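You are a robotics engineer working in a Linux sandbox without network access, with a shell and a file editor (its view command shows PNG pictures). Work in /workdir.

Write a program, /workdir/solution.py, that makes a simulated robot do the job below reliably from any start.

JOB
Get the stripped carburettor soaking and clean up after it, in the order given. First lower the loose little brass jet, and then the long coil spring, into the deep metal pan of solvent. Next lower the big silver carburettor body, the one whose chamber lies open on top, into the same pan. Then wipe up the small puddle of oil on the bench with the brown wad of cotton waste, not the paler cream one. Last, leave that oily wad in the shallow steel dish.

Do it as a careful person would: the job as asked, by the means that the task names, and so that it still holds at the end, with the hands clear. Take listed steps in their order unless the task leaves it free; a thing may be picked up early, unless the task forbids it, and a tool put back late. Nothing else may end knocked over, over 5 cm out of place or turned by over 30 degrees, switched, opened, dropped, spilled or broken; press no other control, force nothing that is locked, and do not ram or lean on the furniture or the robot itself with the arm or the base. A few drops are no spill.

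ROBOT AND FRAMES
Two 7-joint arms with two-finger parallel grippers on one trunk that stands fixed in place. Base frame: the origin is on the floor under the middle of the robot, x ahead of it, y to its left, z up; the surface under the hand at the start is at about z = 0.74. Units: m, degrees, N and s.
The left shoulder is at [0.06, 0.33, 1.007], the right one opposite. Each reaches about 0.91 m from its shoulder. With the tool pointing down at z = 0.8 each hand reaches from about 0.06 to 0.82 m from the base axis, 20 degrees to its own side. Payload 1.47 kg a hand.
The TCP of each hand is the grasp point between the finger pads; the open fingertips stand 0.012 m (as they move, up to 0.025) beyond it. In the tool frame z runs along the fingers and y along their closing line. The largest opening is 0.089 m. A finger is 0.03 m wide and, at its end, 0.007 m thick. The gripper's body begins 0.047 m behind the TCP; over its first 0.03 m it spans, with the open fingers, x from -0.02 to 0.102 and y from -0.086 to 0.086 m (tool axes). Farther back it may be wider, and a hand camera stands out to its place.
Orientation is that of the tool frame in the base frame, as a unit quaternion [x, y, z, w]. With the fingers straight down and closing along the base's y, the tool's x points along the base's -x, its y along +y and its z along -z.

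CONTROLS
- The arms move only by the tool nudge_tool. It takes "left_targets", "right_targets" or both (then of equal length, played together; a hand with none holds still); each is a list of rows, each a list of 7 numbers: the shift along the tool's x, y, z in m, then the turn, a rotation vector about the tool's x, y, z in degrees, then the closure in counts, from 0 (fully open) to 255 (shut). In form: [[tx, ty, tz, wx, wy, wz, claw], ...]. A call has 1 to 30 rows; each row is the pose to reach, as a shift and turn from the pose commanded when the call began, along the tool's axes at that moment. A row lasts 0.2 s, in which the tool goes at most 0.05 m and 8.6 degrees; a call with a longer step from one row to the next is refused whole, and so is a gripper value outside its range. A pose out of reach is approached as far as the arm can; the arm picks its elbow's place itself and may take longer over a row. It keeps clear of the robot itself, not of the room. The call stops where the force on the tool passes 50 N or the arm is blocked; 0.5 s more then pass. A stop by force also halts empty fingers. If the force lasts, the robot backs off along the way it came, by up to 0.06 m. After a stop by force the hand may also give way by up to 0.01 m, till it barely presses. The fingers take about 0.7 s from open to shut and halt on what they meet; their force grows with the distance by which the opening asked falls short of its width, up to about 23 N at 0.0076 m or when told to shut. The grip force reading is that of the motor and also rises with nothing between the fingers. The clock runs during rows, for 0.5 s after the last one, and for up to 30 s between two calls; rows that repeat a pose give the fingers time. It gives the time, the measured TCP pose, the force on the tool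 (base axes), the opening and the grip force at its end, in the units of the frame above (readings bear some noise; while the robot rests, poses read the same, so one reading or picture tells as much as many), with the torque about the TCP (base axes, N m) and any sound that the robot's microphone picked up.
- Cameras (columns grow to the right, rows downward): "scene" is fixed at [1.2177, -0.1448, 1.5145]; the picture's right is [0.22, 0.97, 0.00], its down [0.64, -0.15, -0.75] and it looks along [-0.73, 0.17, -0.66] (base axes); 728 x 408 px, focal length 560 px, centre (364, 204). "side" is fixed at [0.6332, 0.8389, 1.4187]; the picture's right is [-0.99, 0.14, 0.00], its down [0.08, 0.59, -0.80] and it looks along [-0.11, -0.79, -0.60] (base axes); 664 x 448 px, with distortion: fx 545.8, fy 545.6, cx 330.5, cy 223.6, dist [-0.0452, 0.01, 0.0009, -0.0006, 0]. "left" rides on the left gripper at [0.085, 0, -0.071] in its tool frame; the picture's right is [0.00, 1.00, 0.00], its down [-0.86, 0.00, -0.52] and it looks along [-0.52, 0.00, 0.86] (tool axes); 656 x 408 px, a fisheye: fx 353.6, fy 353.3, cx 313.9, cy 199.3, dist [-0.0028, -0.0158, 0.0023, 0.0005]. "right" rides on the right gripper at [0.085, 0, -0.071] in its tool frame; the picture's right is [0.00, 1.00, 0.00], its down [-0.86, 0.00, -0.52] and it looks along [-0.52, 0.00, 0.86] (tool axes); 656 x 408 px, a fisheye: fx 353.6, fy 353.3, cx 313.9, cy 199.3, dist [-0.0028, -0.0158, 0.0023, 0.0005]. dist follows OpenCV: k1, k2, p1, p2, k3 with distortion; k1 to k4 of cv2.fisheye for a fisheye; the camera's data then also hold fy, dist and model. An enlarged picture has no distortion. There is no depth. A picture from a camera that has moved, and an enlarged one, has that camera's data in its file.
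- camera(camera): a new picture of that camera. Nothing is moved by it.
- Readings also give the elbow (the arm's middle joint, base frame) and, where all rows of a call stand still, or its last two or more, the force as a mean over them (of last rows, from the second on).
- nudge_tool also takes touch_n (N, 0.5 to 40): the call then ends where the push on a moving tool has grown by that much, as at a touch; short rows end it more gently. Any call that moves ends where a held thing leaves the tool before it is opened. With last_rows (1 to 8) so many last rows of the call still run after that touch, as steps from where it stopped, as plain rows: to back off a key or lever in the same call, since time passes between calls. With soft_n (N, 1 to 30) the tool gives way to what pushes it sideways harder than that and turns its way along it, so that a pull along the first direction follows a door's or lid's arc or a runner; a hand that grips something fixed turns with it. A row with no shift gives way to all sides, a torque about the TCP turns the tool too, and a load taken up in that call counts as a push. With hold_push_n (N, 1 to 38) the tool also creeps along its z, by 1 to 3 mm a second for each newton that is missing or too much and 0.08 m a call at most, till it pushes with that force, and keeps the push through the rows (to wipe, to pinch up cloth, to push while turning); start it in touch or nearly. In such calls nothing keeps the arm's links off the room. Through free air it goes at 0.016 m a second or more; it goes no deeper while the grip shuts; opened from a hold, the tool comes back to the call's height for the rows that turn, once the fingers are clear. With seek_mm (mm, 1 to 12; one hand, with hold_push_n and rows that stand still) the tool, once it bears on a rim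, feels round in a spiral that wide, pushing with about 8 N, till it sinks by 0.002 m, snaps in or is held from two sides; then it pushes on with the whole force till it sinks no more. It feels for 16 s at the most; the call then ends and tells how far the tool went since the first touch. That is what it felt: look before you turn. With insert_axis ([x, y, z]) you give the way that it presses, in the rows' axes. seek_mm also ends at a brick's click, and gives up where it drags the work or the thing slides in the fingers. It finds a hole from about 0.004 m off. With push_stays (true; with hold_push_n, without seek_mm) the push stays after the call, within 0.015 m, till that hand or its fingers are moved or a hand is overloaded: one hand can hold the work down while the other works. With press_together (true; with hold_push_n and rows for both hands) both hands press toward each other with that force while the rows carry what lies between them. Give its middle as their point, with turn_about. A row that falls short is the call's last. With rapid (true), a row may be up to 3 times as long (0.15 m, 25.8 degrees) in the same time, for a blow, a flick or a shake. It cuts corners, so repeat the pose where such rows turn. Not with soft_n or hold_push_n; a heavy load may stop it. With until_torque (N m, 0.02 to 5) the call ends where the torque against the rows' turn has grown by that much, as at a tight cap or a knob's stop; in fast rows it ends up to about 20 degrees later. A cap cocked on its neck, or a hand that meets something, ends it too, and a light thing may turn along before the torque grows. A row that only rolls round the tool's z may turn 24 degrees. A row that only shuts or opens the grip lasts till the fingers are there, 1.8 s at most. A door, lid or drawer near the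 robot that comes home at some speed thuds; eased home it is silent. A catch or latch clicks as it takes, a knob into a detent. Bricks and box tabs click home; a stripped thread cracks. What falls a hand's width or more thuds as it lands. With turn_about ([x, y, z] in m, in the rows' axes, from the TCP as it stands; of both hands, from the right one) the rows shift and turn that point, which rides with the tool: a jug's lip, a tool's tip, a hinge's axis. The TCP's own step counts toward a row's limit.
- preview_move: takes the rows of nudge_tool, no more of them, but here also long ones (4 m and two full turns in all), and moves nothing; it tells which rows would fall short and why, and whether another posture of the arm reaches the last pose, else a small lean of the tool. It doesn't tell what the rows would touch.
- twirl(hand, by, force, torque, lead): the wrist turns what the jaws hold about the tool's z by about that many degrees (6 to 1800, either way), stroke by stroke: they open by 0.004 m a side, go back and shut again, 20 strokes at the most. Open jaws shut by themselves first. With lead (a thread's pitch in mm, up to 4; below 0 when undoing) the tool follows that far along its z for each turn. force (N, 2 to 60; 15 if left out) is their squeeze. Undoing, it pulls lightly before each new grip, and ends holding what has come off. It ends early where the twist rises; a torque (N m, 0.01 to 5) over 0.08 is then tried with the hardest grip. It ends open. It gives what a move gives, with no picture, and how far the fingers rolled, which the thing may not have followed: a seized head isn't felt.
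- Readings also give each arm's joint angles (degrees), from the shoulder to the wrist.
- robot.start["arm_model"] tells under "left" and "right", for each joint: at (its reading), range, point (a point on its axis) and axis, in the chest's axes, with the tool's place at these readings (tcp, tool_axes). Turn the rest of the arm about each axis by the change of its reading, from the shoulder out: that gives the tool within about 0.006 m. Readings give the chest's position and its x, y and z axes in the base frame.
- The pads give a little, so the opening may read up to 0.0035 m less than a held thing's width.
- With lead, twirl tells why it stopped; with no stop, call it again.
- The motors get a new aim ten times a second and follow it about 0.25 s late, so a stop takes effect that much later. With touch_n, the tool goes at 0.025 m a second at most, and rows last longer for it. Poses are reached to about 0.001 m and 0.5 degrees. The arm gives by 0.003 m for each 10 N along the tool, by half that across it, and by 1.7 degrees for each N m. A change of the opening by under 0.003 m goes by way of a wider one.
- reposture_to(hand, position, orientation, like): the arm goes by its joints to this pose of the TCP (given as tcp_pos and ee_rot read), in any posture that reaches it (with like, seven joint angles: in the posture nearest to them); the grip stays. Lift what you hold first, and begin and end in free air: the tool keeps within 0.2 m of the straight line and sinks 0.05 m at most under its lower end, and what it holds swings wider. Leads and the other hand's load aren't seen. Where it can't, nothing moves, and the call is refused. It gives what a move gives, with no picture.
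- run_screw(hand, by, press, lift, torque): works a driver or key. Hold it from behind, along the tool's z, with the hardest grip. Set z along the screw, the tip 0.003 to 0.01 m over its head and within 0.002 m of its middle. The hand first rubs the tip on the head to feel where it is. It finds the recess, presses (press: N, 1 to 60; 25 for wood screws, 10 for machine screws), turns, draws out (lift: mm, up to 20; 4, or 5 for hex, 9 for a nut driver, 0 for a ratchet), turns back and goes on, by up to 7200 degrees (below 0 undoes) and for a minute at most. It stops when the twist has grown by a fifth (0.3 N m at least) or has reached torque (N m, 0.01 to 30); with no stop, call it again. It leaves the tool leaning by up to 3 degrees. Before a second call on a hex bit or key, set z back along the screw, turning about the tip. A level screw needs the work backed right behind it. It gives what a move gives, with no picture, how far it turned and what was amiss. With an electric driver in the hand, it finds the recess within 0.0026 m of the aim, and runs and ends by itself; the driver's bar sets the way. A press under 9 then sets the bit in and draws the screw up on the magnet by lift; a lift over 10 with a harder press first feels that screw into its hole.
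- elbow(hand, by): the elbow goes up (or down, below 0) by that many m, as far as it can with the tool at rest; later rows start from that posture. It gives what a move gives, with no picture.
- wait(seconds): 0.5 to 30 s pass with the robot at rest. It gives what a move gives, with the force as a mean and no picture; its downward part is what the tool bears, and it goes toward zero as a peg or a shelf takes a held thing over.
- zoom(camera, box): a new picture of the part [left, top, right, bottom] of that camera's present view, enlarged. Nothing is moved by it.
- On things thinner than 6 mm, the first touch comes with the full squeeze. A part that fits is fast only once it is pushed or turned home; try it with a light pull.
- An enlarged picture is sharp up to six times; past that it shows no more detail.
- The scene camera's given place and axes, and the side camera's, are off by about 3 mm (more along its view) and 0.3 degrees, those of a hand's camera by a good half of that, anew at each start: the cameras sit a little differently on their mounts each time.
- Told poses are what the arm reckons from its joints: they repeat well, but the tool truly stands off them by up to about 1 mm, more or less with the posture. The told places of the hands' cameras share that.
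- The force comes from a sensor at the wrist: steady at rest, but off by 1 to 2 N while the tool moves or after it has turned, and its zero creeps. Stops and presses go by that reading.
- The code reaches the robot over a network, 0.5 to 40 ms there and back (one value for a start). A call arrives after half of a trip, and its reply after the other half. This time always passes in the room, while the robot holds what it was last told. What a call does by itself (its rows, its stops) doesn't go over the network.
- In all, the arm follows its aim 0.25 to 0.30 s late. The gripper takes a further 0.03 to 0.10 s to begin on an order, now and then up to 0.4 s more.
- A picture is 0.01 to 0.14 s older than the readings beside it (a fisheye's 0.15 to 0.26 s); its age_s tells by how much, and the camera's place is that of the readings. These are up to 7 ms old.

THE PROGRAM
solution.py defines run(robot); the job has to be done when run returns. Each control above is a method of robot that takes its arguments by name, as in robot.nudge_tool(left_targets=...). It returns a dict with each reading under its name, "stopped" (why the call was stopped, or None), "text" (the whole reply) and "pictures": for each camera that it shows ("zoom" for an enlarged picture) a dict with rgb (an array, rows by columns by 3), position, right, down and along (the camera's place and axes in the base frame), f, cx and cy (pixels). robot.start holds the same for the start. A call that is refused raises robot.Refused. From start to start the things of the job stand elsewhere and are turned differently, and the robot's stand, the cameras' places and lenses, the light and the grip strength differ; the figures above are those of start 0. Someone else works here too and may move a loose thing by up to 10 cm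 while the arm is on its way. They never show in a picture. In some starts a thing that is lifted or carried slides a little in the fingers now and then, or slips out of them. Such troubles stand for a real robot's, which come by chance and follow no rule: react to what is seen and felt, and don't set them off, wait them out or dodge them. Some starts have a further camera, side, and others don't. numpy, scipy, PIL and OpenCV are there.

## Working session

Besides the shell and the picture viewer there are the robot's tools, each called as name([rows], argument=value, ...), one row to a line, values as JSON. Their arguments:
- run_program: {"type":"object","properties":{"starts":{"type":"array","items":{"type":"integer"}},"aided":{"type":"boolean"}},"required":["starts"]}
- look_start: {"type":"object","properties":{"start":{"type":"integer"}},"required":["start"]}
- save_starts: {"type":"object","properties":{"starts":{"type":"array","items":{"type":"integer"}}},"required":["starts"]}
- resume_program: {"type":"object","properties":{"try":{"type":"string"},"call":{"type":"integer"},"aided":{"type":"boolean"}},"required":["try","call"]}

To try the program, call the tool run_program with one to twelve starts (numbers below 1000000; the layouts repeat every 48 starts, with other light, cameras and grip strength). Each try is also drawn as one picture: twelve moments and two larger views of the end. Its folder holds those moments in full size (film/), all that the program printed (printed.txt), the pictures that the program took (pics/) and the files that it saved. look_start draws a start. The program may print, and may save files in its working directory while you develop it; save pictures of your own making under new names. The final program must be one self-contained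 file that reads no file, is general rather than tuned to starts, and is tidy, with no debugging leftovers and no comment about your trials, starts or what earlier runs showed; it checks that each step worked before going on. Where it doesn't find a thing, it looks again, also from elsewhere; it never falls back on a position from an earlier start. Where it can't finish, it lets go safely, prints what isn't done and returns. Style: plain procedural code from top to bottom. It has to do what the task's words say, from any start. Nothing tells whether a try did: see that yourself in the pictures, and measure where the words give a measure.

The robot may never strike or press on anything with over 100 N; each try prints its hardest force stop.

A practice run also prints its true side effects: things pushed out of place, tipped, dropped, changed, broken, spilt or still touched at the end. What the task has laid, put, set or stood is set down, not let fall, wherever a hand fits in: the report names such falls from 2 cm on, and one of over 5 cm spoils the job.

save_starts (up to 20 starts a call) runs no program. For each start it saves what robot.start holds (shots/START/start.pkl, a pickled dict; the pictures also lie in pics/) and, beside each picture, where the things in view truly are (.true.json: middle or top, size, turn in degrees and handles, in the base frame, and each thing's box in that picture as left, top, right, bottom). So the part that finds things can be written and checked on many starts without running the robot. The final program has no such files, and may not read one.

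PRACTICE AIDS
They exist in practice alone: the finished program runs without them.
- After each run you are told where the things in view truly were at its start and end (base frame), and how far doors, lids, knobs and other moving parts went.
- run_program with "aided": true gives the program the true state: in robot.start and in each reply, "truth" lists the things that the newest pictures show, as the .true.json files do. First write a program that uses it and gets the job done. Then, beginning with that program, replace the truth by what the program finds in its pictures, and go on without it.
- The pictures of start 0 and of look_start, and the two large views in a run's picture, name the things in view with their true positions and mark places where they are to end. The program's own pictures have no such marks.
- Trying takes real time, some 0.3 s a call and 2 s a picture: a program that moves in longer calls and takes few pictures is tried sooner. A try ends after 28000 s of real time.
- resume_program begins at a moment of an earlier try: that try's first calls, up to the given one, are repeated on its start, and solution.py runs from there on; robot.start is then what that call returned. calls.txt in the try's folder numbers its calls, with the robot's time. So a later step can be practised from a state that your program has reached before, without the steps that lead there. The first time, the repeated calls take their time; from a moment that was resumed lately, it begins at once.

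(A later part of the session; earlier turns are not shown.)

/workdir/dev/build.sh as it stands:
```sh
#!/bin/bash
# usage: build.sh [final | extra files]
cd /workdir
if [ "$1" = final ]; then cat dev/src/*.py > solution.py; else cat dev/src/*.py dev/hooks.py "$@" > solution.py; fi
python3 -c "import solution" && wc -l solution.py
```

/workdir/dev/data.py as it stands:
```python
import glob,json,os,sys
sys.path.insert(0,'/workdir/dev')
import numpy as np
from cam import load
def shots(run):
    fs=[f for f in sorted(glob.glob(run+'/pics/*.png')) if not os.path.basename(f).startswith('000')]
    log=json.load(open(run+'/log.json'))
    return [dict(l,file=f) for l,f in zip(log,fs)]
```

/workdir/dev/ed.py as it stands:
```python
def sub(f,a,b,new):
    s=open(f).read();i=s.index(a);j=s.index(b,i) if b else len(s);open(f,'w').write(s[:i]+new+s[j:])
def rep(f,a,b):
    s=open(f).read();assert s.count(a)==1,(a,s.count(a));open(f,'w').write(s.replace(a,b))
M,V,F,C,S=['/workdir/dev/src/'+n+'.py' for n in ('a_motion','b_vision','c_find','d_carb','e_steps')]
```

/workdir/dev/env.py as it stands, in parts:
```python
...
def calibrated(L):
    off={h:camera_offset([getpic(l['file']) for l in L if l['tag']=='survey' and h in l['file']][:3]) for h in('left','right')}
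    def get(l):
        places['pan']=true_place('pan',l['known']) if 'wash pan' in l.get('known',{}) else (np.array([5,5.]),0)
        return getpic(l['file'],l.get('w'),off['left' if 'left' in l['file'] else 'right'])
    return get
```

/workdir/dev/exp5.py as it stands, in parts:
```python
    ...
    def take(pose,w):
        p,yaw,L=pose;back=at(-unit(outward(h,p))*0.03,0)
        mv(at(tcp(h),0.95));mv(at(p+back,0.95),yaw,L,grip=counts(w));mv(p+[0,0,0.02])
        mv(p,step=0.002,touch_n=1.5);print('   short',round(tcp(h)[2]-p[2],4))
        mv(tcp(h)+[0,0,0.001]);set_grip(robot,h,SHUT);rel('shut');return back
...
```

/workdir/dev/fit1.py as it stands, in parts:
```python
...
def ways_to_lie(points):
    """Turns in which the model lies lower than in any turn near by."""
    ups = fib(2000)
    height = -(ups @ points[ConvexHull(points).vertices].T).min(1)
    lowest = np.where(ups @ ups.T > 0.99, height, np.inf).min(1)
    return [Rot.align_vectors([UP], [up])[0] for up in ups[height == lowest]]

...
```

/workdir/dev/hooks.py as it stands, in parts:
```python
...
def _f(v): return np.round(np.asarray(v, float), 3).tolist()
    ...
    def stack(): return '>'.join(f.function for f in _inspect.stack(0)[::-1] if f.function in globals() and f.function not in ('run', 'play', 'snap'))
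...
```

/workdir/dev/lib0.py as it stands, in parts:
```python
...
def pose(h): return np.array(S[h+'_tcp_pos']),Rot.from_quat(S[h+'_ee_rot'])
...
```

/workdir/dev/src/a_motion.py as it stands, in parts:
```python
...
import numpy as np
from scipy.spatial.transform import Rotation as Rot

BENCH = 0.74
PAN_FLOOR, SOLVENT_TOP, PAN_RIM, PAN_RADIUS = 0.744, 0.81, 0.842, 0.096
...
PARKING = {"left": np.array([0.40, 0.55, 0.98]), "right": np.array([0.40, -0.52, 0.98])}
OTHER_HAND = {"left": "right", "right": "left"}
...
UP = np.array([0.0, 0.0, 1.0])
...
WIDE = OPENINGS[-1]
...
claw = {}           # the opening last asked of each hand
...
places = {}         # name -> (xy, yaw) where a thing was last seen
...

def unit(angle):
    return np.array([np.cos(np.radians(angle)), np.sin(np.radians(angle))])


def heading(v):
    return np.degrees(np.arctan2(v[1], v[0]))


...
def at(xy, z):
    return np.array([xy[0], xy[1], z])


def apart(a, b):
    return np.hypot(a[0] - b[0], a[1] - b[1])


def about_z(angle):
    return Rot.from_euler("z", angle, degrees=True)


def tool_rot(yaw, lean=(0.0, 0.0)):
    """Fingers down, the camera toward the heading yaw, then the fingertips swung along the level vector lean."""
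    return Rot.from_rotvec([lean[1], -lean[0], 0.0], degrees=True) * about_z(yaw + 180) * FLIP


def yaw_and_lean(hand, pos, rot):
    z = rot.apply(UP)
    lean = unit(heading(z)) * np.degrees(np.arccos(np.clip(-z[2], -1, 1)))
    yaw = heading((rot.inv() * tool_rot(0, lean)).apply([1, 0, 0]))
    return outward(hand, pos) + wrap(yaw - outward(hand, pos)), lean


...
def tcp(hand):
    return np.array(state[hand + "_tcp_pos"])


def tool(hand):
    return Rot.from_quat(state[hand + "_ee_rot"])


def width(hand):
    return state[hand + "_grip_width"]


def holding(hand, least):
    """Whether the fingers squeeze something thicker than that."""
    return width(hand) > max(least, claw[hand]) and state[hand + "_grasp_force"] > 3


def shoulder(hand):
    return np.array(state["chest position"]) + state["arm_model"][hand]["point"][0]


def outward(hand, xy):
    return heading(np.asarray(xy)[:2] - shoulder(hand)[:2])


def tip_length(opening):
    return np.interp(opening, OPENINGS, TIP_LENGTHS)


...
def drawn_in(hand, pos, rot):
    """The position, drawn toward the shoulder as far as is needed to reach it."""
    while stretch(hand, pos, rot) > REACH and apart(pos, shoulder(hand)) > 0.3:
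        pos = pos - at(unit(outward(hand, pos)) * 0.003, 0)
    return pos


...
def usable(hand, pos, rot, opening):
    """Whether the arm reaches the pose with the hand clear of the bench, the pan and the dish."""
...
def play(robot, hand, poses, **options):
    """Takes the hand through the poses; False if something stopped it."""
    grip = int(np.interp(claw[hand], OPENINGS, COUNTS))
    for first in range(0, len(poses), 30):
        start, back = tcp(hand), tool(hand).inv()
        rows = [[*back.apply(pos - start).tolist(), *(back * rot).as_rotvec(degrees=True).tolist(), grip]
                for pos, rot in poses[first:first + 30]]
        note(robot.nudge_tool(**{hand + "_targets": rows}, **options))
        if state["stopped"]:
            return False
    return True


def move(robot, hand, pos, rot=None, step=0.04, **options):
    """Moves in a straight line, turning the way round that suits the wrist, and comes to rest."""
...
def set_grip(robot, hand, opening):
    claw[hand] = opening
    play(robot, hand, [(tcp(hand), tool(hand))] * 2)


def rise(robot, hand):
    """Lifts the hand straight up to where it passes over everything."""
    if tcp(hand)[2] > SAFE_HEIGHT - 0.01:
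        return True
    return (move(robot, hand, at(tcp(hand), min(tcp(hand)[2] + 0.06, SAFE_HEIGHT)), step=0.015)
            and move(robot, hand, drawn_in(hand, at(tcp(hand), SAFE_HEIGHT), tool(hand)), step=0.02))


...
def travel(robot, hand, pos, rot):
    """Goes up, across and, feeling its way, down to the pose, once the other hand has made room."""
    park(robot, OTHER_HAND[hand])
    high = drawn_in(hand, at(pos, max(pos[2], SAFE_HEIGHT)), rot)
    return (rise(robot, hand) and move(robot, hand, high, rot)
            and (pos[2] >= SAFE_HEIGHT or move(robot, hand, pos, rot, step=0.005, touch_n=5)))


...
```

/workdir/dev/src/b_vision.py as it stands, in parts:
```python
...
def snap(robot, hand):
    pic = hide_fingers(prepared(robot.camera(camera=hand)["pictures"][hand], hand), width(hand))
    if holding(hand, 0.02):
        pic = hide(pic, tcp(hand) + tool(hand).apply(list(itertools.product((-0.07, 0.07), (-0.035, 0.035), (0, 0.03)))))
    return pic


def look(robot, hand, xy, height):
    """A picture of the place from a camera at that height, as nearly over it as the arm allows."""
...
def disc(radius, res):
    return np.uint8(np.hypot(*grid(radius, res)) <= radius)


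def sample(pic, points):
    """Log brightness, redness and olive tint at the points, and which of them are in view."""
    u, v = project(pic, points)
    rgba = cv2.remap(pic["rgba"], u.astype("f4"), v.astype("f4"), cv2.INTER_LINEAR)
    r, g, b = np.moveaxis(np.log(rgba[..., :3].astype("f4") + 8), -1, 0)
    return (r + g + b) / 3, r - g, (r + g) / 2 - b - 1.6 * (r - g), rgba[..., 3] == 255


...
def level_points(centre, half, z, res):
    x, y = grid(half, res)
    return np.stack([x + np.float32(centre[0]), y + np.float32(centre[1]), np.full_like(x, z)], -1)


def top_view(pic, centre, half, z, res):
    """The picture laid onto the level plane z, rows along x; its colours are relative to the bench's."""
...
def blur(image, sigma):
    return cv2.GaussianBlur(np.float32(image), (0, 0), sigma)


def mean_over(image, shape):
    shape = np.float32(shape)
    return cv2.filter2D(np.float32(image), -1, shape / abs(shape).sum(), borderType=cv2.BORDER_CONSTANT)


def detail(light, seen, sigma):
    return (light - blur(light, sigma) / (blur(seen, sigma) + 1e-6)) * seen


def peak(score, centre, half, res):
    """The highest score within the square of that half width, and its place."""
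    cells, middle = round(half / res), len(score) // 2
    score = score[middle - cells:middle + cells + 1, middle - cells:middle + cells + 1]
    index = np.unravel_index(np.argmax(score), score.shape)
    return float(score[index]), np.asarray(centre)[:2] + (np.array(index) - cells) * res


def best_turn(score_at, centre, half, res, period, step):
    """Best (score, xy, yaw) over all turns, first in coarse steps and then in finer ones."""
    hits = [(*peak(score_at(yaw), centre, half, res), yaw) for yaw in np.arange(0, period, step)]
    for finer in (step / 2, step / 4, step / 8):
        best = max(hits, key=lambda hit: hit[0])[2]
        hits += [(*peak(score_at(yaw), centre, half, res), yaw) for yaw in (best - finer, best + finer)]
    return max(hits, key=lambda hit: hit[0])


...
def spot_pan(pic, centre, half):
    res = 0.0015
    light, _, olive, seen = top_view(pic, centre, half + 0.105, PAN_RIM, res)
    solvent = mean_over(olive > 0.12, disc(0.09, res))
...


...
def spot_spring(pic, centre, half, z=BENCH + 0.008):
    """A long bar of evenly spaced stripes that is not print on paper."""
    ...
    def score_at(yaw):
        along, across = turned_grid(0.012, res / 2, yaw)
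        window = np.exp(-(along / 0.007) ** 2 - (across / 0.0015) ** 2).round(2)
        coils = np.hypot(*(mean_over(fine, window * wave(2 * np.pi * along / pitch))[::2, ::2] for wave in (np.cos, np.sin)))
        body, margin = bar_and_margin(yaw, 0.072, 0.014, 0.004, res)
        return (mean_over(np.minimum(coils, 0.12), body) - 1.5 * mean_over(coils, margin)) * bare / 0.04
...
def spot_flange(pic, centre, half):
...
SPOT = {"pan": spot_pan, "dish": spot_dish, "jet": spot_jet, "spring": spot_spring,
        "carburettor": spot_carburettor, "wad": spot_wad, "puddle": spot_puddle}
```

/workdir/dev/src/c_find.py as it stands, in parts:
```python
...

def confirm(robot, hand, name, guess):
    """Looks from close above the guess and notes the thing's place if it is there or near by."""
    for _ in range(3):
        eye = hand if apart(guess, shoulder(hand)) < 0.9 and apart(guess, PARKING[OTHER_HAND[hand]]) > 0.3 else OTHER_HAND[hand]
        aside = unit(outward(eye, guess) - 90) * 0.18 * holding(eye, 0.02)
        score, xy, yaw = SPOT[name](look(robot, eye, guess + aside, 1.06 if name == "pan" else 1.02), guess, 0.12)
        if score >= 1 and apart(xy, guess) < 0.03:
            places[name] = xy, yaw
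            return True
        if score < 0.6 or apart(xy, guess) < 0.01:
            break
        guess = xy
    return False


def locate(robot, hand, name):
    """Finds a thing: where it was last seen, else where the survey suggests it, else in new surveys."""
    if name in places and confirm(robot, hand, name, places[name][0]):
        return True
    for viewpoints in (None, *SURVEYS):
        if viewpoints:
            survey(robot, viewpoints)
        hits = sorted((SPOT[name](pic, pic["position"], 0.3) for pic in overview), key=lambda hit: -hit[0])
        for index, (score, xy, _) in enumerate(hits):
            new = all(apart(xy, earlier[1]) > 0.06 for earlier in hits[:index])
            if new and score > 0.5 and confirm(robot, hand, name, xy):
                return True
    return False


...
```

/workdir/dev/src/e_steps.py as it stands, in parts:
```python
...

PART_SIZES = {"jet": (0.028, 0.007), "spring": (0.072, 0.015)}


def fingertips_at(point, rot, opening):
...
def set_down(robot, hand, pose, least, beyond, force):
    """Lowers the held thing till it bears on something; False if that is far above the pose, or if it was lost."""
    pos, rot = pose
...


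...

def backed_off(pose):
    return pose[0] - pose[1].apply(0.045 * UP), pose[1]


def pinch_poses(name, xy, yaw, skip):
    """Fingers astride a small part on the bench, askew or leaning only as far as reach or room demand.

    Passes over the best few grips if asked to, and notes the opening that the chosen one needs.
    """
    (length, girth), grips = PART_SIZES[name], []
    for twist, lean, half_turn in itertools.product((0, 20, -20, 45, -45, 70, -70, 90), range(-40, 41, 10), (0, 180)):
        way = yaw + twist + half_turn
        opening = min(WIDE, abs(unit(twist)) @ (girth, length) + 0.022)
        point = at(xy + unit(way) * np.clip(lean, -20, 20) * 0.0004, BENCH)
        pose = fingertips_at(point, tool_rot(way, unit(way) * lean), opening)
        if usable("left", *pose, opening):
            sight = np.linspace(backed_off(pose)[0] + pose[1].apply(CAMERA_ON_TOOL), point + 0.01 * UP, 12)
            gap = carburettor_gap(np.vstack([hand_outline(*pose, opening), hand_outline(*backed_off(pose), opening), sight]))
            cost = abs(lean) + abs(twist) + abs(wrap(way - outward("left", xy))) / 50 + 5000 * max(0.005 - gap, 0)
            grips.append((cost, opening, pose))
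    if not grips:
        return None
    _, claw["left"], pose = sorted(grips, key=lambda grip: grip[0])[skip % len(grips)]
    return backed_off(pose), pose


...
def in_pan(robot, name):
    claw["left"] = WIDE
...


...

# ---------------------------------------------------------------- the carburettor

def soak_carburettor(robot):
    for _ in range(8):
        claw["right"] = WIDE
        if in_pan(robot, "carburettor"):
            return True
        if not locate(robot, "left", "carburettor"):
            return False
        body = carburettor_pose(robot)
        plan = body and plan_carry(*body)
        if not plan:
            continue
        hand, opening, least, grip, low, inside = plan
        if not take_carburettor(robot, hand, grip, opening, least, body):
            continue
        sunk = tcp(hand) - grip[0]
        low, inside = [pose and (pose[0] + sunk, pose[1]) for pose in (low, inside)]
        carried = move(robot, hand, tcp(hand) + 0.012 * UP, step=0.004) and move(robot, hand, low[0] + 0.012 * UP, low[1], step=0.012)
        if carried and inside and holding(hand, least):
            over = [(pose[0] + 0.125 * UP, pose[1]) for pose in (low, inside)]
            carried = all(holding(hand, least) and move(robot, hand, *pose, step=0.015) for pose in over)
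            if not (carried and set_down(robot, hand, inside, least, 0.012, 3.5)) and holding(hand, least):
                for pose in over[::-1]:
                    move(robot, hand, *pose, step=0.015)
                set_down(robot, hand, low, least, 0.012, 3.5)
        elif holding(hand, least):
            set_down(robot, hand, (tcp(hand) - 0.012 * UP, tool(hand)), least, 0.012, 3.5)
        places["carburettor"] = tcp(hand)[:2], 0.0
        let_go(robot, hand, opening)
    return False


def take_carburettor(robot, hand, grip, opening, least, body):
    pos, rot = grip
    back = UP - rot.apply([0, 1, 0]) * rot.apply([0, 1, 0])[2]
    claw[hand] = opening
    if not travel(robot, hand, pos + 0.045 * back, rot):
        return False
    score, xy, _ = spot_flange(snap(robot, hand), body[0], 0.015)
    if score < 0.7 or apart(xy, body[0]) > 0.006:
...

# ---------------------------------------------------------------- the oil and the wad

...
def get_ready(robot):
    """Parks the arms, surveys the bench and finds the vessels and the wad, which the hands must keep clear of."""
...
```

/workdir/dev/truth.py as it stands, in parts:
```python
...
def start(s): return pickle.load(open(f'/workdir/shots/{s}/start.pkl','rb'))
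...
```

```bash
cd /workdir; cat > dev/t2.py <<'E'
exec(open('dev/env.py').read())
import cProfile,pstats
L=shots('runs/025_start0');get=calibrated(L);p=get(L[4])
for k in SPOT:
    t=time.time();SPOT[k](p,p['position'],0.3);a=time.time()-t;t=time.time();SPOT[k](p,p['position'],0.12);print(k,round(a,2),round(time.time()-t,2))
pr=cProfile.Profile();pr.enable();spot_spring(p,p['position'],0.3);pr.disable();pstats.Stats(pr).sort_stats('tottime').print_stats(5)
im=np.random.rand(701,701).astype('f4')
for n in (25,11,53):
  k=np.random.rand(n,n).astype('f4');t=time.time();cv2.filter2D(im,-1,k,borderType=cv2.BORDER_CONSTANT);print(n,time.time()-t)
from scipy.signal import fftconvolve
t=time.time();fftconvolve(im,k[:25,:25].astype('c8'),'same');print(time.time()-t)
E
python3 dev/t2.py | grep -v "^$"
```

```text
pan 0.22 0.09
dish 0.27 0.07
jet 0.99 1.0
spring 5.72 1.43
carburettor 0.06 0.03
wad 0.12 0.03
puddle 0.07 0.03
         2827 function calls in 5.526 seconds
   Ordered by: internal time
   List reduced from 112 to 5 due to restriction <5>
   ncalls  tottime  percall  cumtime  percall filename:lineno(function)
       73    5.420    0.074    5.420    0.074 {filter2D}
       18    0.028    0.002    5.432    0.302 <string>:213(score_at)
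        2    0.013    0.006    0.020    0.010 <string>:3(project)
        2    0.009    0.005    0.035    0.018 <string>:78(sample)
        1    0.009    0.009    0.009    0.009 <string>:55(apart)
25 0.11365652084350586
11 0.00417780876159668
53 0.08648133277893066
0.04973340034484863
```

```bash
cd /workdir; python3 - <<'E'
exec(open('dev/ed.py').read())
rep(M,'''from scipy.spatial.transform import Rotation as Rot
''','''from scipy import ndimage, signal
from scipy.spatial import ConvexHull
from scipy.spatial.transform import Rotation as Rot
''')
sub(V,'def mean_over','def detail','''def mean_over(image, shape):
    """At each cell, the mean of the image round it, weighted by the shape."""
    weights = shape[::-1, ::-1] / abs(shape).sum()
    return signal.fftconvolve(np.float32(image), weights.astype("c8" if np.iscomplexobj(shape) else "f4"), "same")


''')
rep(V,'''        window = np.exp(-(along / 0.007) ** 2 - (across / 0.0015) ** 2).round(2)
        coils = np.hypot(*(mean_over(fine, window * wave(2 * np.pi * along / pitch))[::2, ::2] for wave in (np.cos, np.sin)))
''','''        stripes = np.exp(2j * np.pi * along / pitch - (along / 0.007) ** 2 - (across / 0.0015) ** 2)
        coils = abs(mean_over(fine, stripes)[::2, ::2]) * np.pi / 2
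''')
E
sed -i 's/^    t=time.time();SPOT\[k\](p,p\[.position.\],0.3);/    t=time.time();print(SPOT[k](p,p["position"],0.3));/' dev/t2.py; python3 dev/t2.py | grep -v "^$" | head -14; grep "spot .* 0.3 " runs/025_start0/trace.txt | awk 'NR%5==0'
```

```text
(1.7950425148010254, array([0.54027866, 0.30052302]), 0.0)
pan 0.09 0.03
(0.49439406394958496, array([0.11277866, 0.21202302]), 0.0)
dish 0.06 0.02
(1.5775035619735718, array([ 0.39627866, -0.05997698]), np.int64(0))
jet 0.1 0.1
(0.9818217754364014, array([0.30427866, 0.26002302]), np.float64(84.375))
spring 0.67 0.13
(0.4320136308670044, array([0.20227866, 0.25602302]), 0.0)
carburettor 0.03 0.01
(0.0, array([0.34827866, 0.11602302]), 0.0)
wad 0.13 0.03
(4.645392515101321e-09, array([0.28227866, 0.13802302]), 0.0)
puddle 0.03 0.01
  26.1   spot pan 0.3 1.79 [0.541, 0.301] 0
  29.5   spot carburettor 0.3 0.43 [0.203, 0.255] 0
  31.9   spot dish 0.3 0.49 [0.113, 0.214] 0
  38.3   spot wad 0.3 0.0 [0.349, 0.117] 0
  42.0   spot jet 0.3 1.58 [0.397, -0.059] 0
 118.8   spot spring 0.3 1.0 [0.305, 0.261] 84
 234.9   spot puddle 0.3 0.0 [0.313, 0.359] 0
```

```bash
cd /workdir; cp -r dev/src dev/src_v25; cat > dev/src/d_carb.py <<'E'
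# ---------------------------------------------------------------- how the carburettor lies
# In the body's frame z is up when it stands, x runs from the bell mouth to the spigot, and the origin is its middle.

BASE_TO_MIDDLE = np.array([0.006, -0.002, 0.043])
METAL, BLACK, BRASS, BARE = range(4)
LAYER = 0.003
CANVAS_HALF, CANVAS_LEVEL = 0.09, 0.80


def carburettor_model(step):
    """Points on the body's surface, step mm apart: their places, their colours and whether they bear a squeeze."""
    x, y, z = np.mgrid[-46:60:step, -55:48:step, 0.5 - step:93:step]

    def rod(along, low, high, u, v, radius):
        return (along >= low) & (along <= high) & (np.hypot(u, v) <= radius)

    def box(x0, x1, y0, y1, z0, z1):
        return (x >= x0) & (x <= x1) & (y >= y0) & (y <= y1) & (z >= z0) & (z <= z1)

    dome = rod(z, 0, 21, x, y, np.interp(z, [4, 4.1, 13, 21], [34, 31, 28, 20])) & ~rod(z, 0, 15, x, y, 30 - z / 2)
    lugs = rod(z, 0, 12, x + 22, y - 26, 4.7) | rod(z, 0, 12, x - 24, y + 26, 4.7)
    barrel = rod(x, -44.5, 55, y, z - 44, np.interp(x, [-41, -40, -18, 17], [25, 23, 20, 18.5])) | box(-15, 17, -20, 20, 20, 60)
    bore = rod(x, -45, 56, y, z - 44, np.interp(x, [-44, -18], [21.5, 13]))
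    chamber = box(-26, 26, -25, 25, 60, 72) | box(-28.6, 28.6, -27.4, 27.4, 72, 77) | rod(z, 67, 77, abs(x) - 26.2, abs(y) - 24.9, 4.8)
    valve = rod(y, 20, 34, x + 9, z - 39.5, 14.5) | rod(y, 20, 41, x + 9, z - 39.5, 10)
    casting = (dome | lugs | barrel | chamber | valve) & ~bore & ~box(-23.7, 23.7, -22.7, 22.7, 62, 78)
    sensor = rod(y, 20, 40, x - 30, z - 43, 13.3) | box(40, 57, 25, 39, 36, 51) | box(24, 36, 21, 26, 23, 62)
    posts = rod(z, 60, 85, x, y, 5.3) | rod(z, 60, 83, x + 20, abs(y) - 8, 1.5) | rod(z, 0, 14, x - 33, y + 37, 2)
    linkage = box(14, 39, -42, -22, 12, 14) | box(22, 48, -44, -38, 36, 55) | rod(z, 55, 87, x - 43, y + 25.5, 2.5 + 2.7 * (z > 76))
    knobs = rod(y, -53, -43, x - 0.5, z - 53, 6.8) | rod(y, -37, -20, x - 28, z - 43, 8)
    brass = (rod(z, 60, 90, x - 13, y, 3) | rod(z, 60, 89, x - 19, y - 13, 1.8) | rod(y, 26, 45, x + 4, z - 68, 3.3)
             | rod(x, -41, -26, abs(y) - 8.5, z - 67, 2.3) | rod(y, -43, -20, x - 0.5, z - 53, 1.8) | rod(x, 27, 27 + step, y, z - 44, 13))
    solid = casting | sensor | posts | linkage | knobs | brass
    skin = solid & ~ndimage.binary_erosion(solid)
    colours = np.select([brass, sensor | knobs], [BRASS, BLACK], METAL)
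    return np.float32(np.stack([x, y, z], -1)[skin] / 1000 - BASE_TO_MIDDLE), colours[skin], (casting | sensor)[skin]


def ways_to_lie(points):
    """The turns in which the model lies lower than in any turn near by."""
    z = np.linspace(-1, 1, 2000)
    ups = np.stack([*unit(137.5 * np.arange(len(z))) * np.sqrt(1 - z * z), z], -1)
    height = -(ups @ points[ConvexHull(points).vertices].T).min(1)
    lowest = np.where(ups @ ups.T > 0.99, height, np.inf).min(1)
    return [Rot.align_vectors([UP], [up])[0] for up in ups[height == lowest]]


def resting(points, xy, rot):
    return at(xy, BENCH - (points @ np.float32(rot.as_matrix()[2])).min()), rot


def misfit_table(pics, centre):
    """For each height and colour, how much worse than bare bench it explains each mm of the first picture's top view."""
    eye, canvas = np.float32(pics[0]["position"]), level_points(centre, CANVAS_HALF, CANVAS_LEVEL, 0.001)
    heights = []
    for z in np.arange(BENCH, BENCH + 0.14, LAYER):
        views = [sample(pic, eye + (canvas - eye) * np.float32((eye[2] - z) / (eye[2] - CANVAS_LEVEL))) for pic in pics]
        first, *others = [detail(light, seen, 3) for light, _, _, seen in views]
        clashes = [np.where(view[3], np.minimum(abs(other - first), 0.1), 0.1) for other, view in zip(others, views[1:])]
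        heights.append(blur(np.sort(clashes, 0)[:-1].mean(0), 0.7))
    heights = np.array(heights) / (blur(np.std(heights, 0), 1) + 0.01)
    light, red, olive, seen = top_view(pics[0], centre, CANVAS_HALF, CANVAS_LEVEL, 0.001)
    grey = np.clip((-red - 0.02) / 0.05, -1, 1)
    black = np.clip((-red - 0.08) / 0.12, 0, 1) * np.clip((0.1 - light) / 0.3, 0, 1)
    brass = blur(np.clip((olive - 0.12) / 0.15, 0, 1) * (red > -0.1), 1)
    colours = np.array([-0.7 * grey, 0.6 - 2 * black, 0.4 - 4 * brass, 0 * grey])
    table = ((heights - heights[0])[:, None] + colours) * cv2.erode(np.uint8(seen), disc(0.006, 0.001))
    return table.reshape(-1, *seen.shape)


def drawn(model, pose, eye, centre, res):
    """The row of the misfit table that the model, in this pose, gives to each cell of the top view."""
    points = model[0] @ np.float32(pose[1].as_matrix().T) + np.float32(pose[0])
    on_canvas = eye[:2] + (points[:, :2] - eye[:2]) * (eye[2] - CANVAS_LEVEL) / (eye[2] - points[:, 2:])
    size = 2 * round(CANVAS_HALF / res) + 1
    cells = np.clip((on_canvas - centre) / res + size / 2, 0, size - 1).astype(int) @ [size, 1]
    rows = np.full(size * size, BARE)
    np.maximum.at(rows, cells, np.round((points[:, 2] - BENCH) / LAYER).astype(int) * 4 + model[1])
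    return rows


def fit_carburettor(pics, centre):
    """The pose in which the model best explains a few pictures from above."""
    eye, table = pics[0]["position"], misfit_table(pics, centre)
    rough, fine = carburettor_model(2.5), carburettor_model(1.5)
    rough_table, fine_table = (ndimage.gaussian_filter(table, (0, 0.4 * mm, 0.4 * mm))[:, ::mm, ::mm].copy() for mm in (3, 2))
    size, guesses = rough_table.shape[1], []
    shifts = np.add.outer(np.arange(-9, 10) * size, np.arange(-9, 10))
    for lying, yaw in itertools.product(ways_to_lie(fine[0]), range(0, 360, 10)):
        rot = about_z(yaw) * lying
        rows = drawn(rough, resting(rough[0], centre, rot), eye, centre, 0.003)
        cells = np.flatnonzero(rows != BARE)
        misfits = rough_table.take(rows[cells] * size * size + cells + shifts[..., None], mode="clip").sum(-1)
        guesses.append((*peak(-misfits, centre, 0.027, 0.003), rot))

    def rated(xy, rot):
        rows = drawn(fine, resting(fine[0], xy, rot), eye, centre, 0.002)
        return -fine_table.take(rows * len(rows) + np.arange(len(rows))).sum(), xy, rot

    def refined(fit):
        for scale, step in itertools.product((1, 0.5, 0.5, 0.25), np.vstack([np.eye(5), -np.eye(5)])):
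            turn = Rot.from_rotvec(step[2:] * 6 * scale, degrees=True)
            fit = max(fit, rated(fit[1] + step[:2] * 0.003 * scale, turn * fit[2]), key=first)
        return fit
    best = max((refined(rated(xy, rot)) for _, xy, rot in sorted(guesses, key=first)[-16:]), key=first)
    return resting(fine[0], *best[1:])


# ---------------------------------------------------------------- how to hold the carburettor
# A grip is a dict: its pose, the way back out of it in the tool frame, the opening to come with,
# the width that it should find, and whether it is firm enough to carry the body over the pan's rim.

OPEN_BENCH = np.array([0.55, 0.12])
LOW_LIFT, HIGH_LIFT = 0.012, 0.13


def flange_grips(xy, yaw):
    """Grips on the standing body, best first: the lower corners of the leaning fingers dip beside the flange."""
    firm = itertools.product((0,), (40, 35, 45, 30), (0, 180), (True,))
    loose = itertools.product((0, -8, 8, -15, 15), (45, 52, 60), (0, 180, -90, 90), (False,))
    grips = []
    for twist, lean, side, is_firm in (*firm, *loose):
        corner = at(xy, BENCH) + about_z(yaw).apply([0.005, 0, 0.061] if side % 180 == 0 else [0, 0.005, 0.070])
        rot = tool_rot(yaw + side + twist, unit(yaw + side + twist) * lean)
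        grips.append(dict(pose=(corner + rot.apply([0.015, 0, -tip_length(0.055)]), rot), back=rot.inv().apply(0.045 * UP),
                          opening=0.072 if is_firm else 0.08, width=0.056, firm=is_firm))
    return grips


def grips_in_turn(points, sturdy, rot):
    """(unsteadiness, fingertips' place, depth, width) of the ways to close, in that turn of the tool, on sturdy points."""
    res, half = 0.002, 40
    local = rot.inv().apply(points)
    cells = (np.round(local[:, ::2] / res).astype(int) + half).T
    any_part, sturdy_part = np.full((2, 2, 2 * half, 2 * half), -1.0)
    for side, sign in enumerate((1, -1)):
        np.maximum.at(any_part[side], tuple(cells), sign * local[:, 1])
        np.maximum.at(sturdy_part[side], tuple(cells[:, sturdy]), sign * local[sturdy, 1])
    top, found = cells[1].min(), []
    for x, tip in itertools.product(range(half - 14, half + 15, 2), range(top + 6, top + 28, 2)):
        swept = any_part[:, x - 9:x + 10, :tip + 2].max((1, 2))
        pads = sturdy_part[:, x - 6:x + 7, :tip - 2]
        reach = pads.max((1, 2))
        if not (0.02 < reach.sum() and swept.sum() < WIDE - 0.009 and (swept - reach).max() < 0.0025):
            continue
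        near, far = (np.argwhere(pad > most - 0.002) + [x - 6 - half, -half] for pad, most in zip(pads, reach))
        skew = spatial.distance.cdist(near, far).min() * res
        (along, deep), across = (near.mean(0) + far.mean(0)) / 2 * res, (reach[0] - reach[1]) / 2
        lever = np.hypot(*rot.apply([along, across, deep])[:2])
        off_pad = abs(along - (x - half) * res) + max(0, deep + 0.012 - (tip - half) * res)
        found.append((lever + 3 * skew + off_pad / 2, rot.apply([(x - half) * res, across, (tip - half) * res]), (tip - top) * res, reach.sum()))
    return found


def model_grips(middle, turn):
    """Grips on the body however it lies, steadiest first. They close across one of its three axes."""
    points, _, sturdy = carburettor_model(1)
    points, rated = turn.apply(points), []
    for angle, axis in itertools.product(range(0, 360, 15), range(3)):
        closing = turn.apply(np.roll(at(unit(angle), 0), axis))
        slope = np.degrees(np.arcsin(min(abs(closing[2]), 1)))
        if slope > 30 or (angle % 90 == 0 and angle % 180):
            continue
        upright = Rot.align_vectors([closing, -UP], [[0, 1, 0], UP], weights=[np.inf, 1])[0]
        for lean in range(-45, 46, 15):
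            rot = upright * Rot.from_euler("y", lean, degrees=True)
            for cost, tips, depth, girth in sorted(grips_in_turn(points, sturdy, rot), key=first)[:1]:
                grip = dict(pose=(middle + tips - rot.apply(UP) * tip_length(girth), rot), back=-(depth + 0.01) * UP,
                            opening=min(WIDE, girth + 0.024), width=girth, firm=cost < 0.025)
                rated.append((cost + (slope + abs(lean)) / 6000, grip))
    return [grip for cost, grip in sorted(rated, key=first) if cost < 0.05]


def moved(pose, centre, goal, turn=0, lift=0):
    """The pose after what it belongs to has been turned about the vertical, taken from centre to goal and lifted."""
    return at(goal, lift) + about_z(turn).apply(pose[0] - at(centre, 0)), about_z(turn) * pose[1]


def backed_out(pose, back):
    return pose[0] + pose[1].apply(back), pose[1]


def fits(hand, grip, pose, lift=0):
    """Whether the hand can take this grip, or leave it, at that pose, and can lift it so high."""
    return all(usable(hand, *other, grip["opening"]) for other in (pose, backed_out(pose, grip["back"]), (pose[0] + lift * UP, pose[1])))


def free_way(start, goal):
    """Whether the carburettor can pass low over the bench from start to goal."""
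    for name, room in (("pan", 0.175), ("dish", 0.15), ("wad", 0.14)):
        gaps = apart(np.linspace(start, goal, 12).T, places[name][0])
        if gaps.min() < min(room, gaps[0] - 0.002) or gaps[-1] < room:
            return False
    return True


def pose_in_pan(grip, centre):
    """The left hand's pose when it has set the body down in the pan with this grip, turning it as little as it must."""
    bed = places["pan"][0] - unit(outward("left", places["pan"][0]) + 30) * 0.008
    poses = (moved(grip["pose"], centre, bed, turn, PAN_FLOOR - BENCH) for turn in sorted(range(-180, 180, 15), key=abs))
    return next((pose for pose in poses if fits("left", grip, pose, HIGH_LIFT - 0.02)), None)


def plan_carry(centre, grips):
    """(hand, grip, pose beside the pan, pose in the pan); the last is None if the body must first be fetched nearer."""
    firm = [(grip, inside) for grip in grips if grip["firm"] and (inside := pose_in_pan(grip, centre))]
    stops = [centre] + [places["pan"][0] + unit(angle) * 0.185 for angle in range(0, 360, 10)]
    stops = sorted((xy for xy in stops if free_way(centre, xy)), key=lambda xy: apart(xy, OPEN_BENCH))
    for grip, inside in firm:
        for stop in stops if fits("left", grip, grip["pose"]) else ():
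            if fits("left", grip, moved(grip["pose"], centre, stop), HIGH_LIFT - 0.02):
                return "left", grip, moved(grip["pose"], centre, stop), inside
    shifts = sorted(itertools.product(np.arange(0, 0.3, 0.03), range(-60, 61, 15), (0, -30, 30, -60, 60)),
                    key=lambda shift: shift[0] + abs(shift[1]) / 1500 + abs(shift[2]) / 6000)
    goals = [(centre + unit(heading(OPEN_BENCH - centre) + bend) * distance, turn) for distance, turn, bend in shifts]
    goals = [(xy, turn) for xy, turn in goals if free_way(centre, xy)
             and any(fits("left", grip, moved(grip["pose"], centre, xy + unit(outward("left", xy)) * 0.012, turn)) for grip, _ in firm[:8])]
    for hand, grip in itertools.product(("left", "right"), grips):
        for xy, turn in goals if fits(hand, grip, grip["pose"]) else ():
            if fits(hand, grip, moved(grip["pose"], centre, xy, turn)):
                return hand, grip, moved(grip["pose"], centre, xy, turn), None
    return None


E
python3 - <<'E'
exec(open('dev/ed.py').read())
rep(M,'''from scipy import ndimage, signal
from scipy.spatial import ConvexHull
''','''from scipy import ndimage, signal, spatial
''')
rep(C,'points[ConvexHull(','points[spatial.ConvexHull(')
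rep(C,'first, *others = [detail','own, *others = [detail');rep(C,'abs(other - first)','abs(other - own)')
rep(M,'def unit(angle):','''def first(items):
    return items[0]


def unit(angle):''')
for f in (V,F,S):
    s=open(f).read().replace('key=lambda hit: hit[0]','key=first').replace('key=lambda grip: grip[0]','key=first').replace('key=lambda hit: -hit[0]','key=first, reverse=True');open(f,'w').write(s)
s=open(M).read().replace('for first in range(0, len(poses), 30)','for begin in range(0, len(poses), 30)').replace('poses[first:first + 30]','poses[begin:begin + 30]');open(M,'w').write(s)
E
cat > dev/t2.py <<'E'
exec(open('dev/env.py').read())
P=carburettor_model(1.5)[0]
for lying in ways_to_lie(P):
    t=time.time();pose=resting(P,[0.55,0.1],lying);G=model_grips(*pose);up=lying.inv().apply(UP)
    print(up.round(2),len(G),sum(g['firm'] for g in G),f'{time.time()-t:.1f}s')
    for g in G[:6:2]:
        pos,rot=g['pose'];tip=lying.inv().apply(pos+rot.apply(UP)*tip_length(g['width'])-pose[0])+BASE_TO_MIDDLE
        print('     tip',(tip*1000).round(),'close',(lying.inv()*rot).apply([0,1,0]).round(2),'tilt',round(np.degrees(np.arccos(-rot.apply(UP)[2]))),'w',round(g['width'],3),g['firm'],round(g['cost'],3))
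E
sed -i 's/firm=cost < 0.025)/firm=cost < 0.025, cost=cost)/' dev/src/d_carb.py; python3 dev/t2.py
```

```text
[ 0.11  0.19 -0.98] 144 128 2.9s
     tip [ 2.  9. 16.] close [ 0.97 -0.26 -0.  ] tilt 3 w 0.068 True 0.011
     tip [ 5. 12.  9.] close [ 0.87 -0.5  -0.  ] tilt 0 w 0.07 True 0.013
     tip [ 3. 10. 14.] close [ 0.97 -0.26 -0.  ] tilt 15 w 0.068 True 0.011
[ 0.08 -0.45 -0.89] 112 82 2.8s
     tip [  7. -25.  17.] close [-0.97 -0.26  0.  ] tilt 15 w 0.06 True 0.013
     tip [  4. -15.  20.] close [-0.97 -0.26  0.  ] tilt 2 w 0.064 True 0.015
     tip [ 5. -8.  7.] close [0.87 0.5  0.  ] tilt 17 w 0.065 True 0.015
[-0.13 -0.58 -0.81] 62 36 2.4s
     tip [  6. -23.  18.] close [-0.97 -0.26 -0.  ] tilt 22 w 0.06 True 0.018
     tip [  4. -16.  16.] close [-0.97 -0.26 -0.  ] tilt 16 w 0.064 True 0.022
     tip [-0. -1.  3.] close [ 1.  0. -0.] tilt 7 w 0.066 True 0.024
[-0.52 -0.33 -0.79] 68 52 2.3s
     tip [-5. -0.  9.] close [-0.26  0.97 -0.  ] tilt 11 w 0.068 True 0.019
     tip [-6. -0.  9.] close [-0.26  0.97 -0.  ] tilt 18 w 0.068 True 0.017
     tip [-17.  -3.  20.] close [-0.26  0.97 -0.  ] tilt 18 w 0.067 True 0.019
[-0.23 -0.87 -0.43] 42 14 2.7s
     tip [  3. -14.  39.] close [-0.  0.  1.] tilt 25 w 0.076 True 0.007
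     tip [  8. -15.  39.] close [-0.  0.  1.] tilt 29 w 0.076 True 0.008
     tip [  2. -12.  39.] close [0. 0. 1.] tilt 29 w 0.076 True 0.008
[-0.2   0.92 -0.33] 60 16 2.6s
     tip [ 2. 18. 39.] close [0. 0. 1.] tilt 19 w 0.076 True 0.007
     tip [-1. 12. 39.] close [ 0. -0. -1.] tilt 24 w 0.076 True 0.006
     tip [ 7. 14. 39.] close [0. 0. 1.] tilt 24 w 0.076 True 0.006
[ 0.57  0.82 -0.08] 92 58 2.4s
     tip [21. 19. 39.] close [-0.  0. -1.] tilt 4 w 0.076 True 0.006
     tip [32. 35. 43.] close [-0.  0. -1.] tilt 16 w 0.025 True 0.008
     tip [21. 39. 45.] close [0.26 0.   0.97] tilt 4 w 0.026 True 0.011
[1.   0.   0.01] 112 96 2.8s
     tip [44. -2. 44.] close [ 0.   -0.26 -0.97] tilt 0 w 0.037 True 0.004
     tip [40.  2. 44.] close [ 0.  0. -1.] tilt 0 w 0.037 True 0.004
     tip [44. -1. 45.] close [0.   0.5  0.87] tilt 0 w 0.037 True 0.005
[-1.    0.04  0.03] 184 162 2.8s
     tip [-28.   0.  44.] close [-0.  1.  0.] tilt 2 w 0.048 True 0.002
     tip [-30.   0.  47.] close [-0.  1.  0.] tilt 15 w 0.048 True 0.0
     tip [-34.  -0.  44.] close [-0.   -0.87  0.5 ] tilt 1 w 0.05 True 0.003
[-0.04 -0.99  0.13] 20 14 2.5s
     tip [  5. -14.  39.] close [ 0. -0.  1.] tilt 8 w 0.076 True 0.008
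     tip [ 10. -16.  39.] close [ 0. -0.  1.] tilt 17 w 0.076 True 0.008
     tip [  0. -13.  39.] close [ 0.  0. -1.] tilt 17 w 0.076 True 0.008
[0.52 0.81 0.27] 76 40 2.4s
     tip [27. 26. 52.] close [ 0.    0.26 -0.97] tilt 15 w 0.049 True 0.003
     tip [29. 27. 52.] close [ 0.    0.26 -0.97] tilt 3 w 0.048 True 0.006
     tip [27. 28. 52.] close [-0.   -0.26  0.97] tilt 30 w 0.048 True 0.005
[0.24 0.9  0.36] 60 30 2.7s
     tip [22. 28. 53.] close [ 0.   -0.26  0.97] tilt 31 w 0.048 True 0.008
     tip [26. 29. 52.] close [ 0.   -0.26  0.97] tilt 7 w 0.048 True 0.018
     tip [29. 29. 53.] close [ 0.   -0.26  0.97] tilt 16 w 0.047 True 0.016
[ 0.81 -0.42  0.41] 54 10 2.2s
     tip [53. -0. 44.] close [-0.   -0.71 -0.71] tilt 0 w 0.033 False 0.028
     tip [24.  6. 39.] close [0. 0. 1.] tilt 28 w 0.076 True 0.023
     tip [28. 14. 39.] close [ 0.  0. -1.] tilt 24 w 0.076 False 0.026
[ 0.83 -0.26  0.49] 64 20 2.4s
     tip [ 37. -23.  51.] close [-0.5   0.    0.87] tilt 30 w 0.057 True 0.016
     tip [15.  2. 75.] close [0.26 0.97 0.  ] tilt 2 w 0.058 True 0.024
     tip [ 9. -0. 73.] close [ 0. -1.  0.] tilt 15 w 0.058 True 0.023
[-0.78 -0.07  0.62] 110 60 2.4s
     tip [-15.  -0.  65.] close [ 0. -1. -0.] tilt 4 w 0.058 True 0.006
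     tip [-13.  -0.  69.] close [ 0. -1. -0.] tilt 15 w 0.058 True 0.007
     tip [-27.  -1.  58.] close [ 0.26 -0.97 -0.  ] tilt 8 w 0.055 True 0.009
[0. 0. 1.] 82 44 2.6s
     tip [19. -0. 73.] close [0. 1. 0.] tilt 15 w 0.054 True 0.011
     tip [20. -0. 74.] close [0. 1. 0.] tilt 30 w 0.054 True 0.01
     tip [-2. -0. 74.] close [0. 1. 0.] tilt 15 w 0.054 True 0.013
```

```bash
cd /workdir; python3 - <<'E'
exec(open('dev/ed.py').read())
rep(C,', cost=cost)',')')
sub(S,'# ---------------------------------------------------------------- the carburettor','# ---------------------------------------------------------------- the oil','''# ---------------------------------------------------------------- the carburettor

def study_carburettor(robot):
    """(its middle, the grips on it, the flange's place if it stands upright), from over where it was just seen."""
    xy = places["carburettor"][0]
    hand = viewer("left", xy)
    pics = [look(robot, hand, xy, 1.02)]
    score, flange, yaw = spot_flange(pics[0], xy, 0.03)
    if score > 1:
        return flange + about_z(yaw).apply(BASE_TO_MIDDLE)[:2], flange_grips(flange, yaw), flange
    pos, rot = tcp(hand), tool(hand)
    for angle in (60, 135, -135, -60):
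        move(robot, hand, drawn_in(hand, pos + at(unit(outward(hand, xy) + angle) * 0.04, 0), rot), rot, step=0.02)
        pics.append(snap(robot, hand))
    middle, turn = fit_carburettor(pics, xy)
    return middle[:2], model_grips(middle, turn), None


def grip_holds(hand, grip):
    return holding(hand, 0) and abs(width(hand) - grip["width"]) < 0.008


def release(robot, hand, grip):
    set_grip(robot, hand, max(grip["opening"], min(WIDE, width(hand) + 0.012)))
    move(robot, hand, *backed_out((tcp(hand), tool(hand)), grip["back"]), step=0.008)
    rise(robot, hand)


def take_carburettor(robot, hand, grip, flange):
    """True once the fingers have closed on the body as planned."""
    claw[hand] = grip["opening"]
    if not travel(robot, hand, *backed_out(grip["pose"], grip["back"])):
        return False
    if flange is not None:
        score, xy, _ = spot_flange(snap(robot, hand), flange, 0.015)
        if score < 0.7 or apart(xy, flange) > 0.006:
            return False
    if move(robot, hand, *backed_out(grip["pose"], grip["back"] / 3), step=0.004, touch_n=2.5):
        move(robot, hand, *grip["pose"], step=0.002, touch_n=1.5)
    if np.linalg.norm(tcp(hand) - grip["pose"][0]) < (0.005 if flange is None else 0.012):
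        move(robot, hand, tcp(hand) + 0.001 * UP)
        set_grip(robot, hand, 0)
        if grip_holds(hand, grip):
            return True
    release(robot, hand, grip)
    return False


def carry(robot, hand, grip, pos, rot):
    """Moves the body in short stages; False as soon as it has shifted in the fingers or the hand is stopped."""
    stages = int(np.linalg.norm(pos - tcp(hand)) / 0.07) + 1
    return all(move(robot, hand, point, rot, step=0.012) and grip_holds(hand, grip)
               for point in np.linspace(tcp(hand), pos, stages + 1)[1:])


def put_down(robot, hand, pose):
    """Lowers the body, if the fingers still have any of it; True if it came to rest near the pose."""
    return holding(hand, 0.003) and set_down(robot, hand, pose, 0.003, 0.012, 3.5)


def deliver(robot, hand, grip, stop, inside):
    """Takes the gripped body low over the bench to the stop and from there, if planned, over the rim into the pan."""
    level, short = tcp(hand)[2], tcp(hand) - grip["pose"][0]
    stop, inside = [pose and (pose[0] + short, pose[1]) for pose in (stop, inside)]
    steady = (move(robot, hand, tcp(hand) + LOW_LIFT * UP, step=0.004) and grip_holds(hand, grip)
              and carry(robot, hand, grip, stop[0] + LOW_LIFT * UP, stop[1]))
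    if not (steady and inside and carry(robot, hand, grip, stop[0] + HIGH_LIFT * UP, stop[1])):
        put_down(robot, hand, (at(tcp(hand), level), tool(hand)))
        return
    move(robot, hand, at(inside[0], level + HIGH_LIFT), inside[1], step=0.015)
    score, pan, _ = spot_pan(snap(robot, hand), places["pan"][0], 0.11)
    if score >= 1 and apart(pan, places["pan"][0]) > 0.012:
        inside = moved(inside, places["pan"][0], pan)
        move(robot, hand, at(inside[0], level + HIGH_LIFT), inside[1], step=0.015)
    if not put_down(robot, hand, inside) and holding(hand, 0.003):
        for pos, rot in (inside, stop):
            move(robot, hand, at(pos, level + HIGH_LIFT), rot, step=0.015)
        put_down(robot, hand, stop)


def soak_carburettor(robot):
    misses = 0
    for _ in range(10):
        claw["right"] = WIDE
        if in_pan(robot, "carburettor"):
            return True
        if not locate(robot, "left", "carburettor"):
            return False
        centre, grips, flange = study_carburettor(robot)
        plan = plan_carry(centre, grips[misses // 2 * 4:])
        if plan and take_carburettor(robot, *plan[:2], flange):
            deliver(robot, *plan)
            places["carburettor"], misses = (tcp(plan[0])[:2], 0.0), 0
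            release(robot, *plan[:2])
        else:
            misses += 1
    return in_pan(robot, "carburettor")


''')
sub(F,'def confirm','        aside =','''def viewer(hand, xy):
    """This hand, unless the other is better placed to look there."""
    return hand if apart(xy, shoulder(hand)) < 0.9 and apart(xy, PARKING[OTHER_HAND[hand]]) > 0.3 else OTHER_HAND[hand]


def confirm(robot, hand, name, guess):
    """Looks from close above the guess and notes the thing's place if it is there or near by."""
    for _ in range(3):
        eye = viewer(hand, guess)
''')
sub(S,'def backed_off','def pinch_poses','')
s=open(S).read().replace('backed_off(pose)','backed_out(pose, PINCH_BACK)').replace('''"spring": (0.072, 0.015)}
''','''"spring": (0.072, 0.015)}
PINCH_BACK = -0.045 * UP
''');open(S,'w').write(s)
E
cat > dev/exp9.py <<'E'


# dev only: tumble the carburettor on purpose, then let the real code pick it up again
def dev_run(robot):
    import os
    rng = np.random.default_rng(int(abs(robot.start['left_tcp_pos'][0]) * 1e4) + SEED)
    assert get_ready(robot)
    def truth():
        t = known['stripped carburettor']; return f"{t['centre']} yaw {t['yaw']} tilt {t['tilt']}"
    for k in range(ROUNDS):
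        claw['left'] = claw['right'] = WIDE
        if not locate(robot, 'left', 'carburettor'): print('not found'); return
        centre, grips, flange = study_carburettor(robot)
        plan = plan_carry(centre, grips)
        if not plan: print(k, truth(), 'no plan', len(grips)); return
        hand, grip, stop, inside = plan
        ok = take_carburettor(robot, hand, grip, flange)
        msg = f"{k} {truth()} err {_f(centre - known['stripped carburettor']['centre'][:2])} {hand[0]} {'in' if inside else 'fetch'} w {grip['width']:.3f} got {width(hand)} ok {ok}"
        if ok:
            z = tcp(hand)[2]
            a = move(robot, hand, tcp(hand) + LOW_LIFT * UP, step=0.004) and grip_holds(hand, grip) and carry(robot, hand, grip, stop[0] + LOW_LIFT * UP, stop[1])
            if a and inside:
                b = carry(robot, hand, grip, stop[0] + 0.10 * UP, stop[1]); robot.camera(camera=hand)
                msg += f" high {b} w {width(hand)} {truth()}"
                y, l = yaw_and_lean(hand, tcp(hand), tool(hand))
                move(robot, hand, tcp(hand) - rng.uniform(0.03, 0.06) * UP, tool_rot(y, l * 0.3 + unit(rng.uniform(0, 360)) * 25), step=0.015)
                set_grip(robot, hand, WIDE); robot.wait(seconds=2)
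            else:
                msg += f" low {a} w {width(hand)}"
                put_down(robot, hand, (at(tcp(hand), z), tool(hand)))
            places['carburettor'] = tcp(hand)[:2], 0.0
            release(robot, hand, grip)
        print(msg)
    print('soak', soak_carburettor(robot), truth())
SEED, ROUNDS = 0, 4
E
dev/build.sh dev/exp9.py
```

```text
1219 solution.py
```

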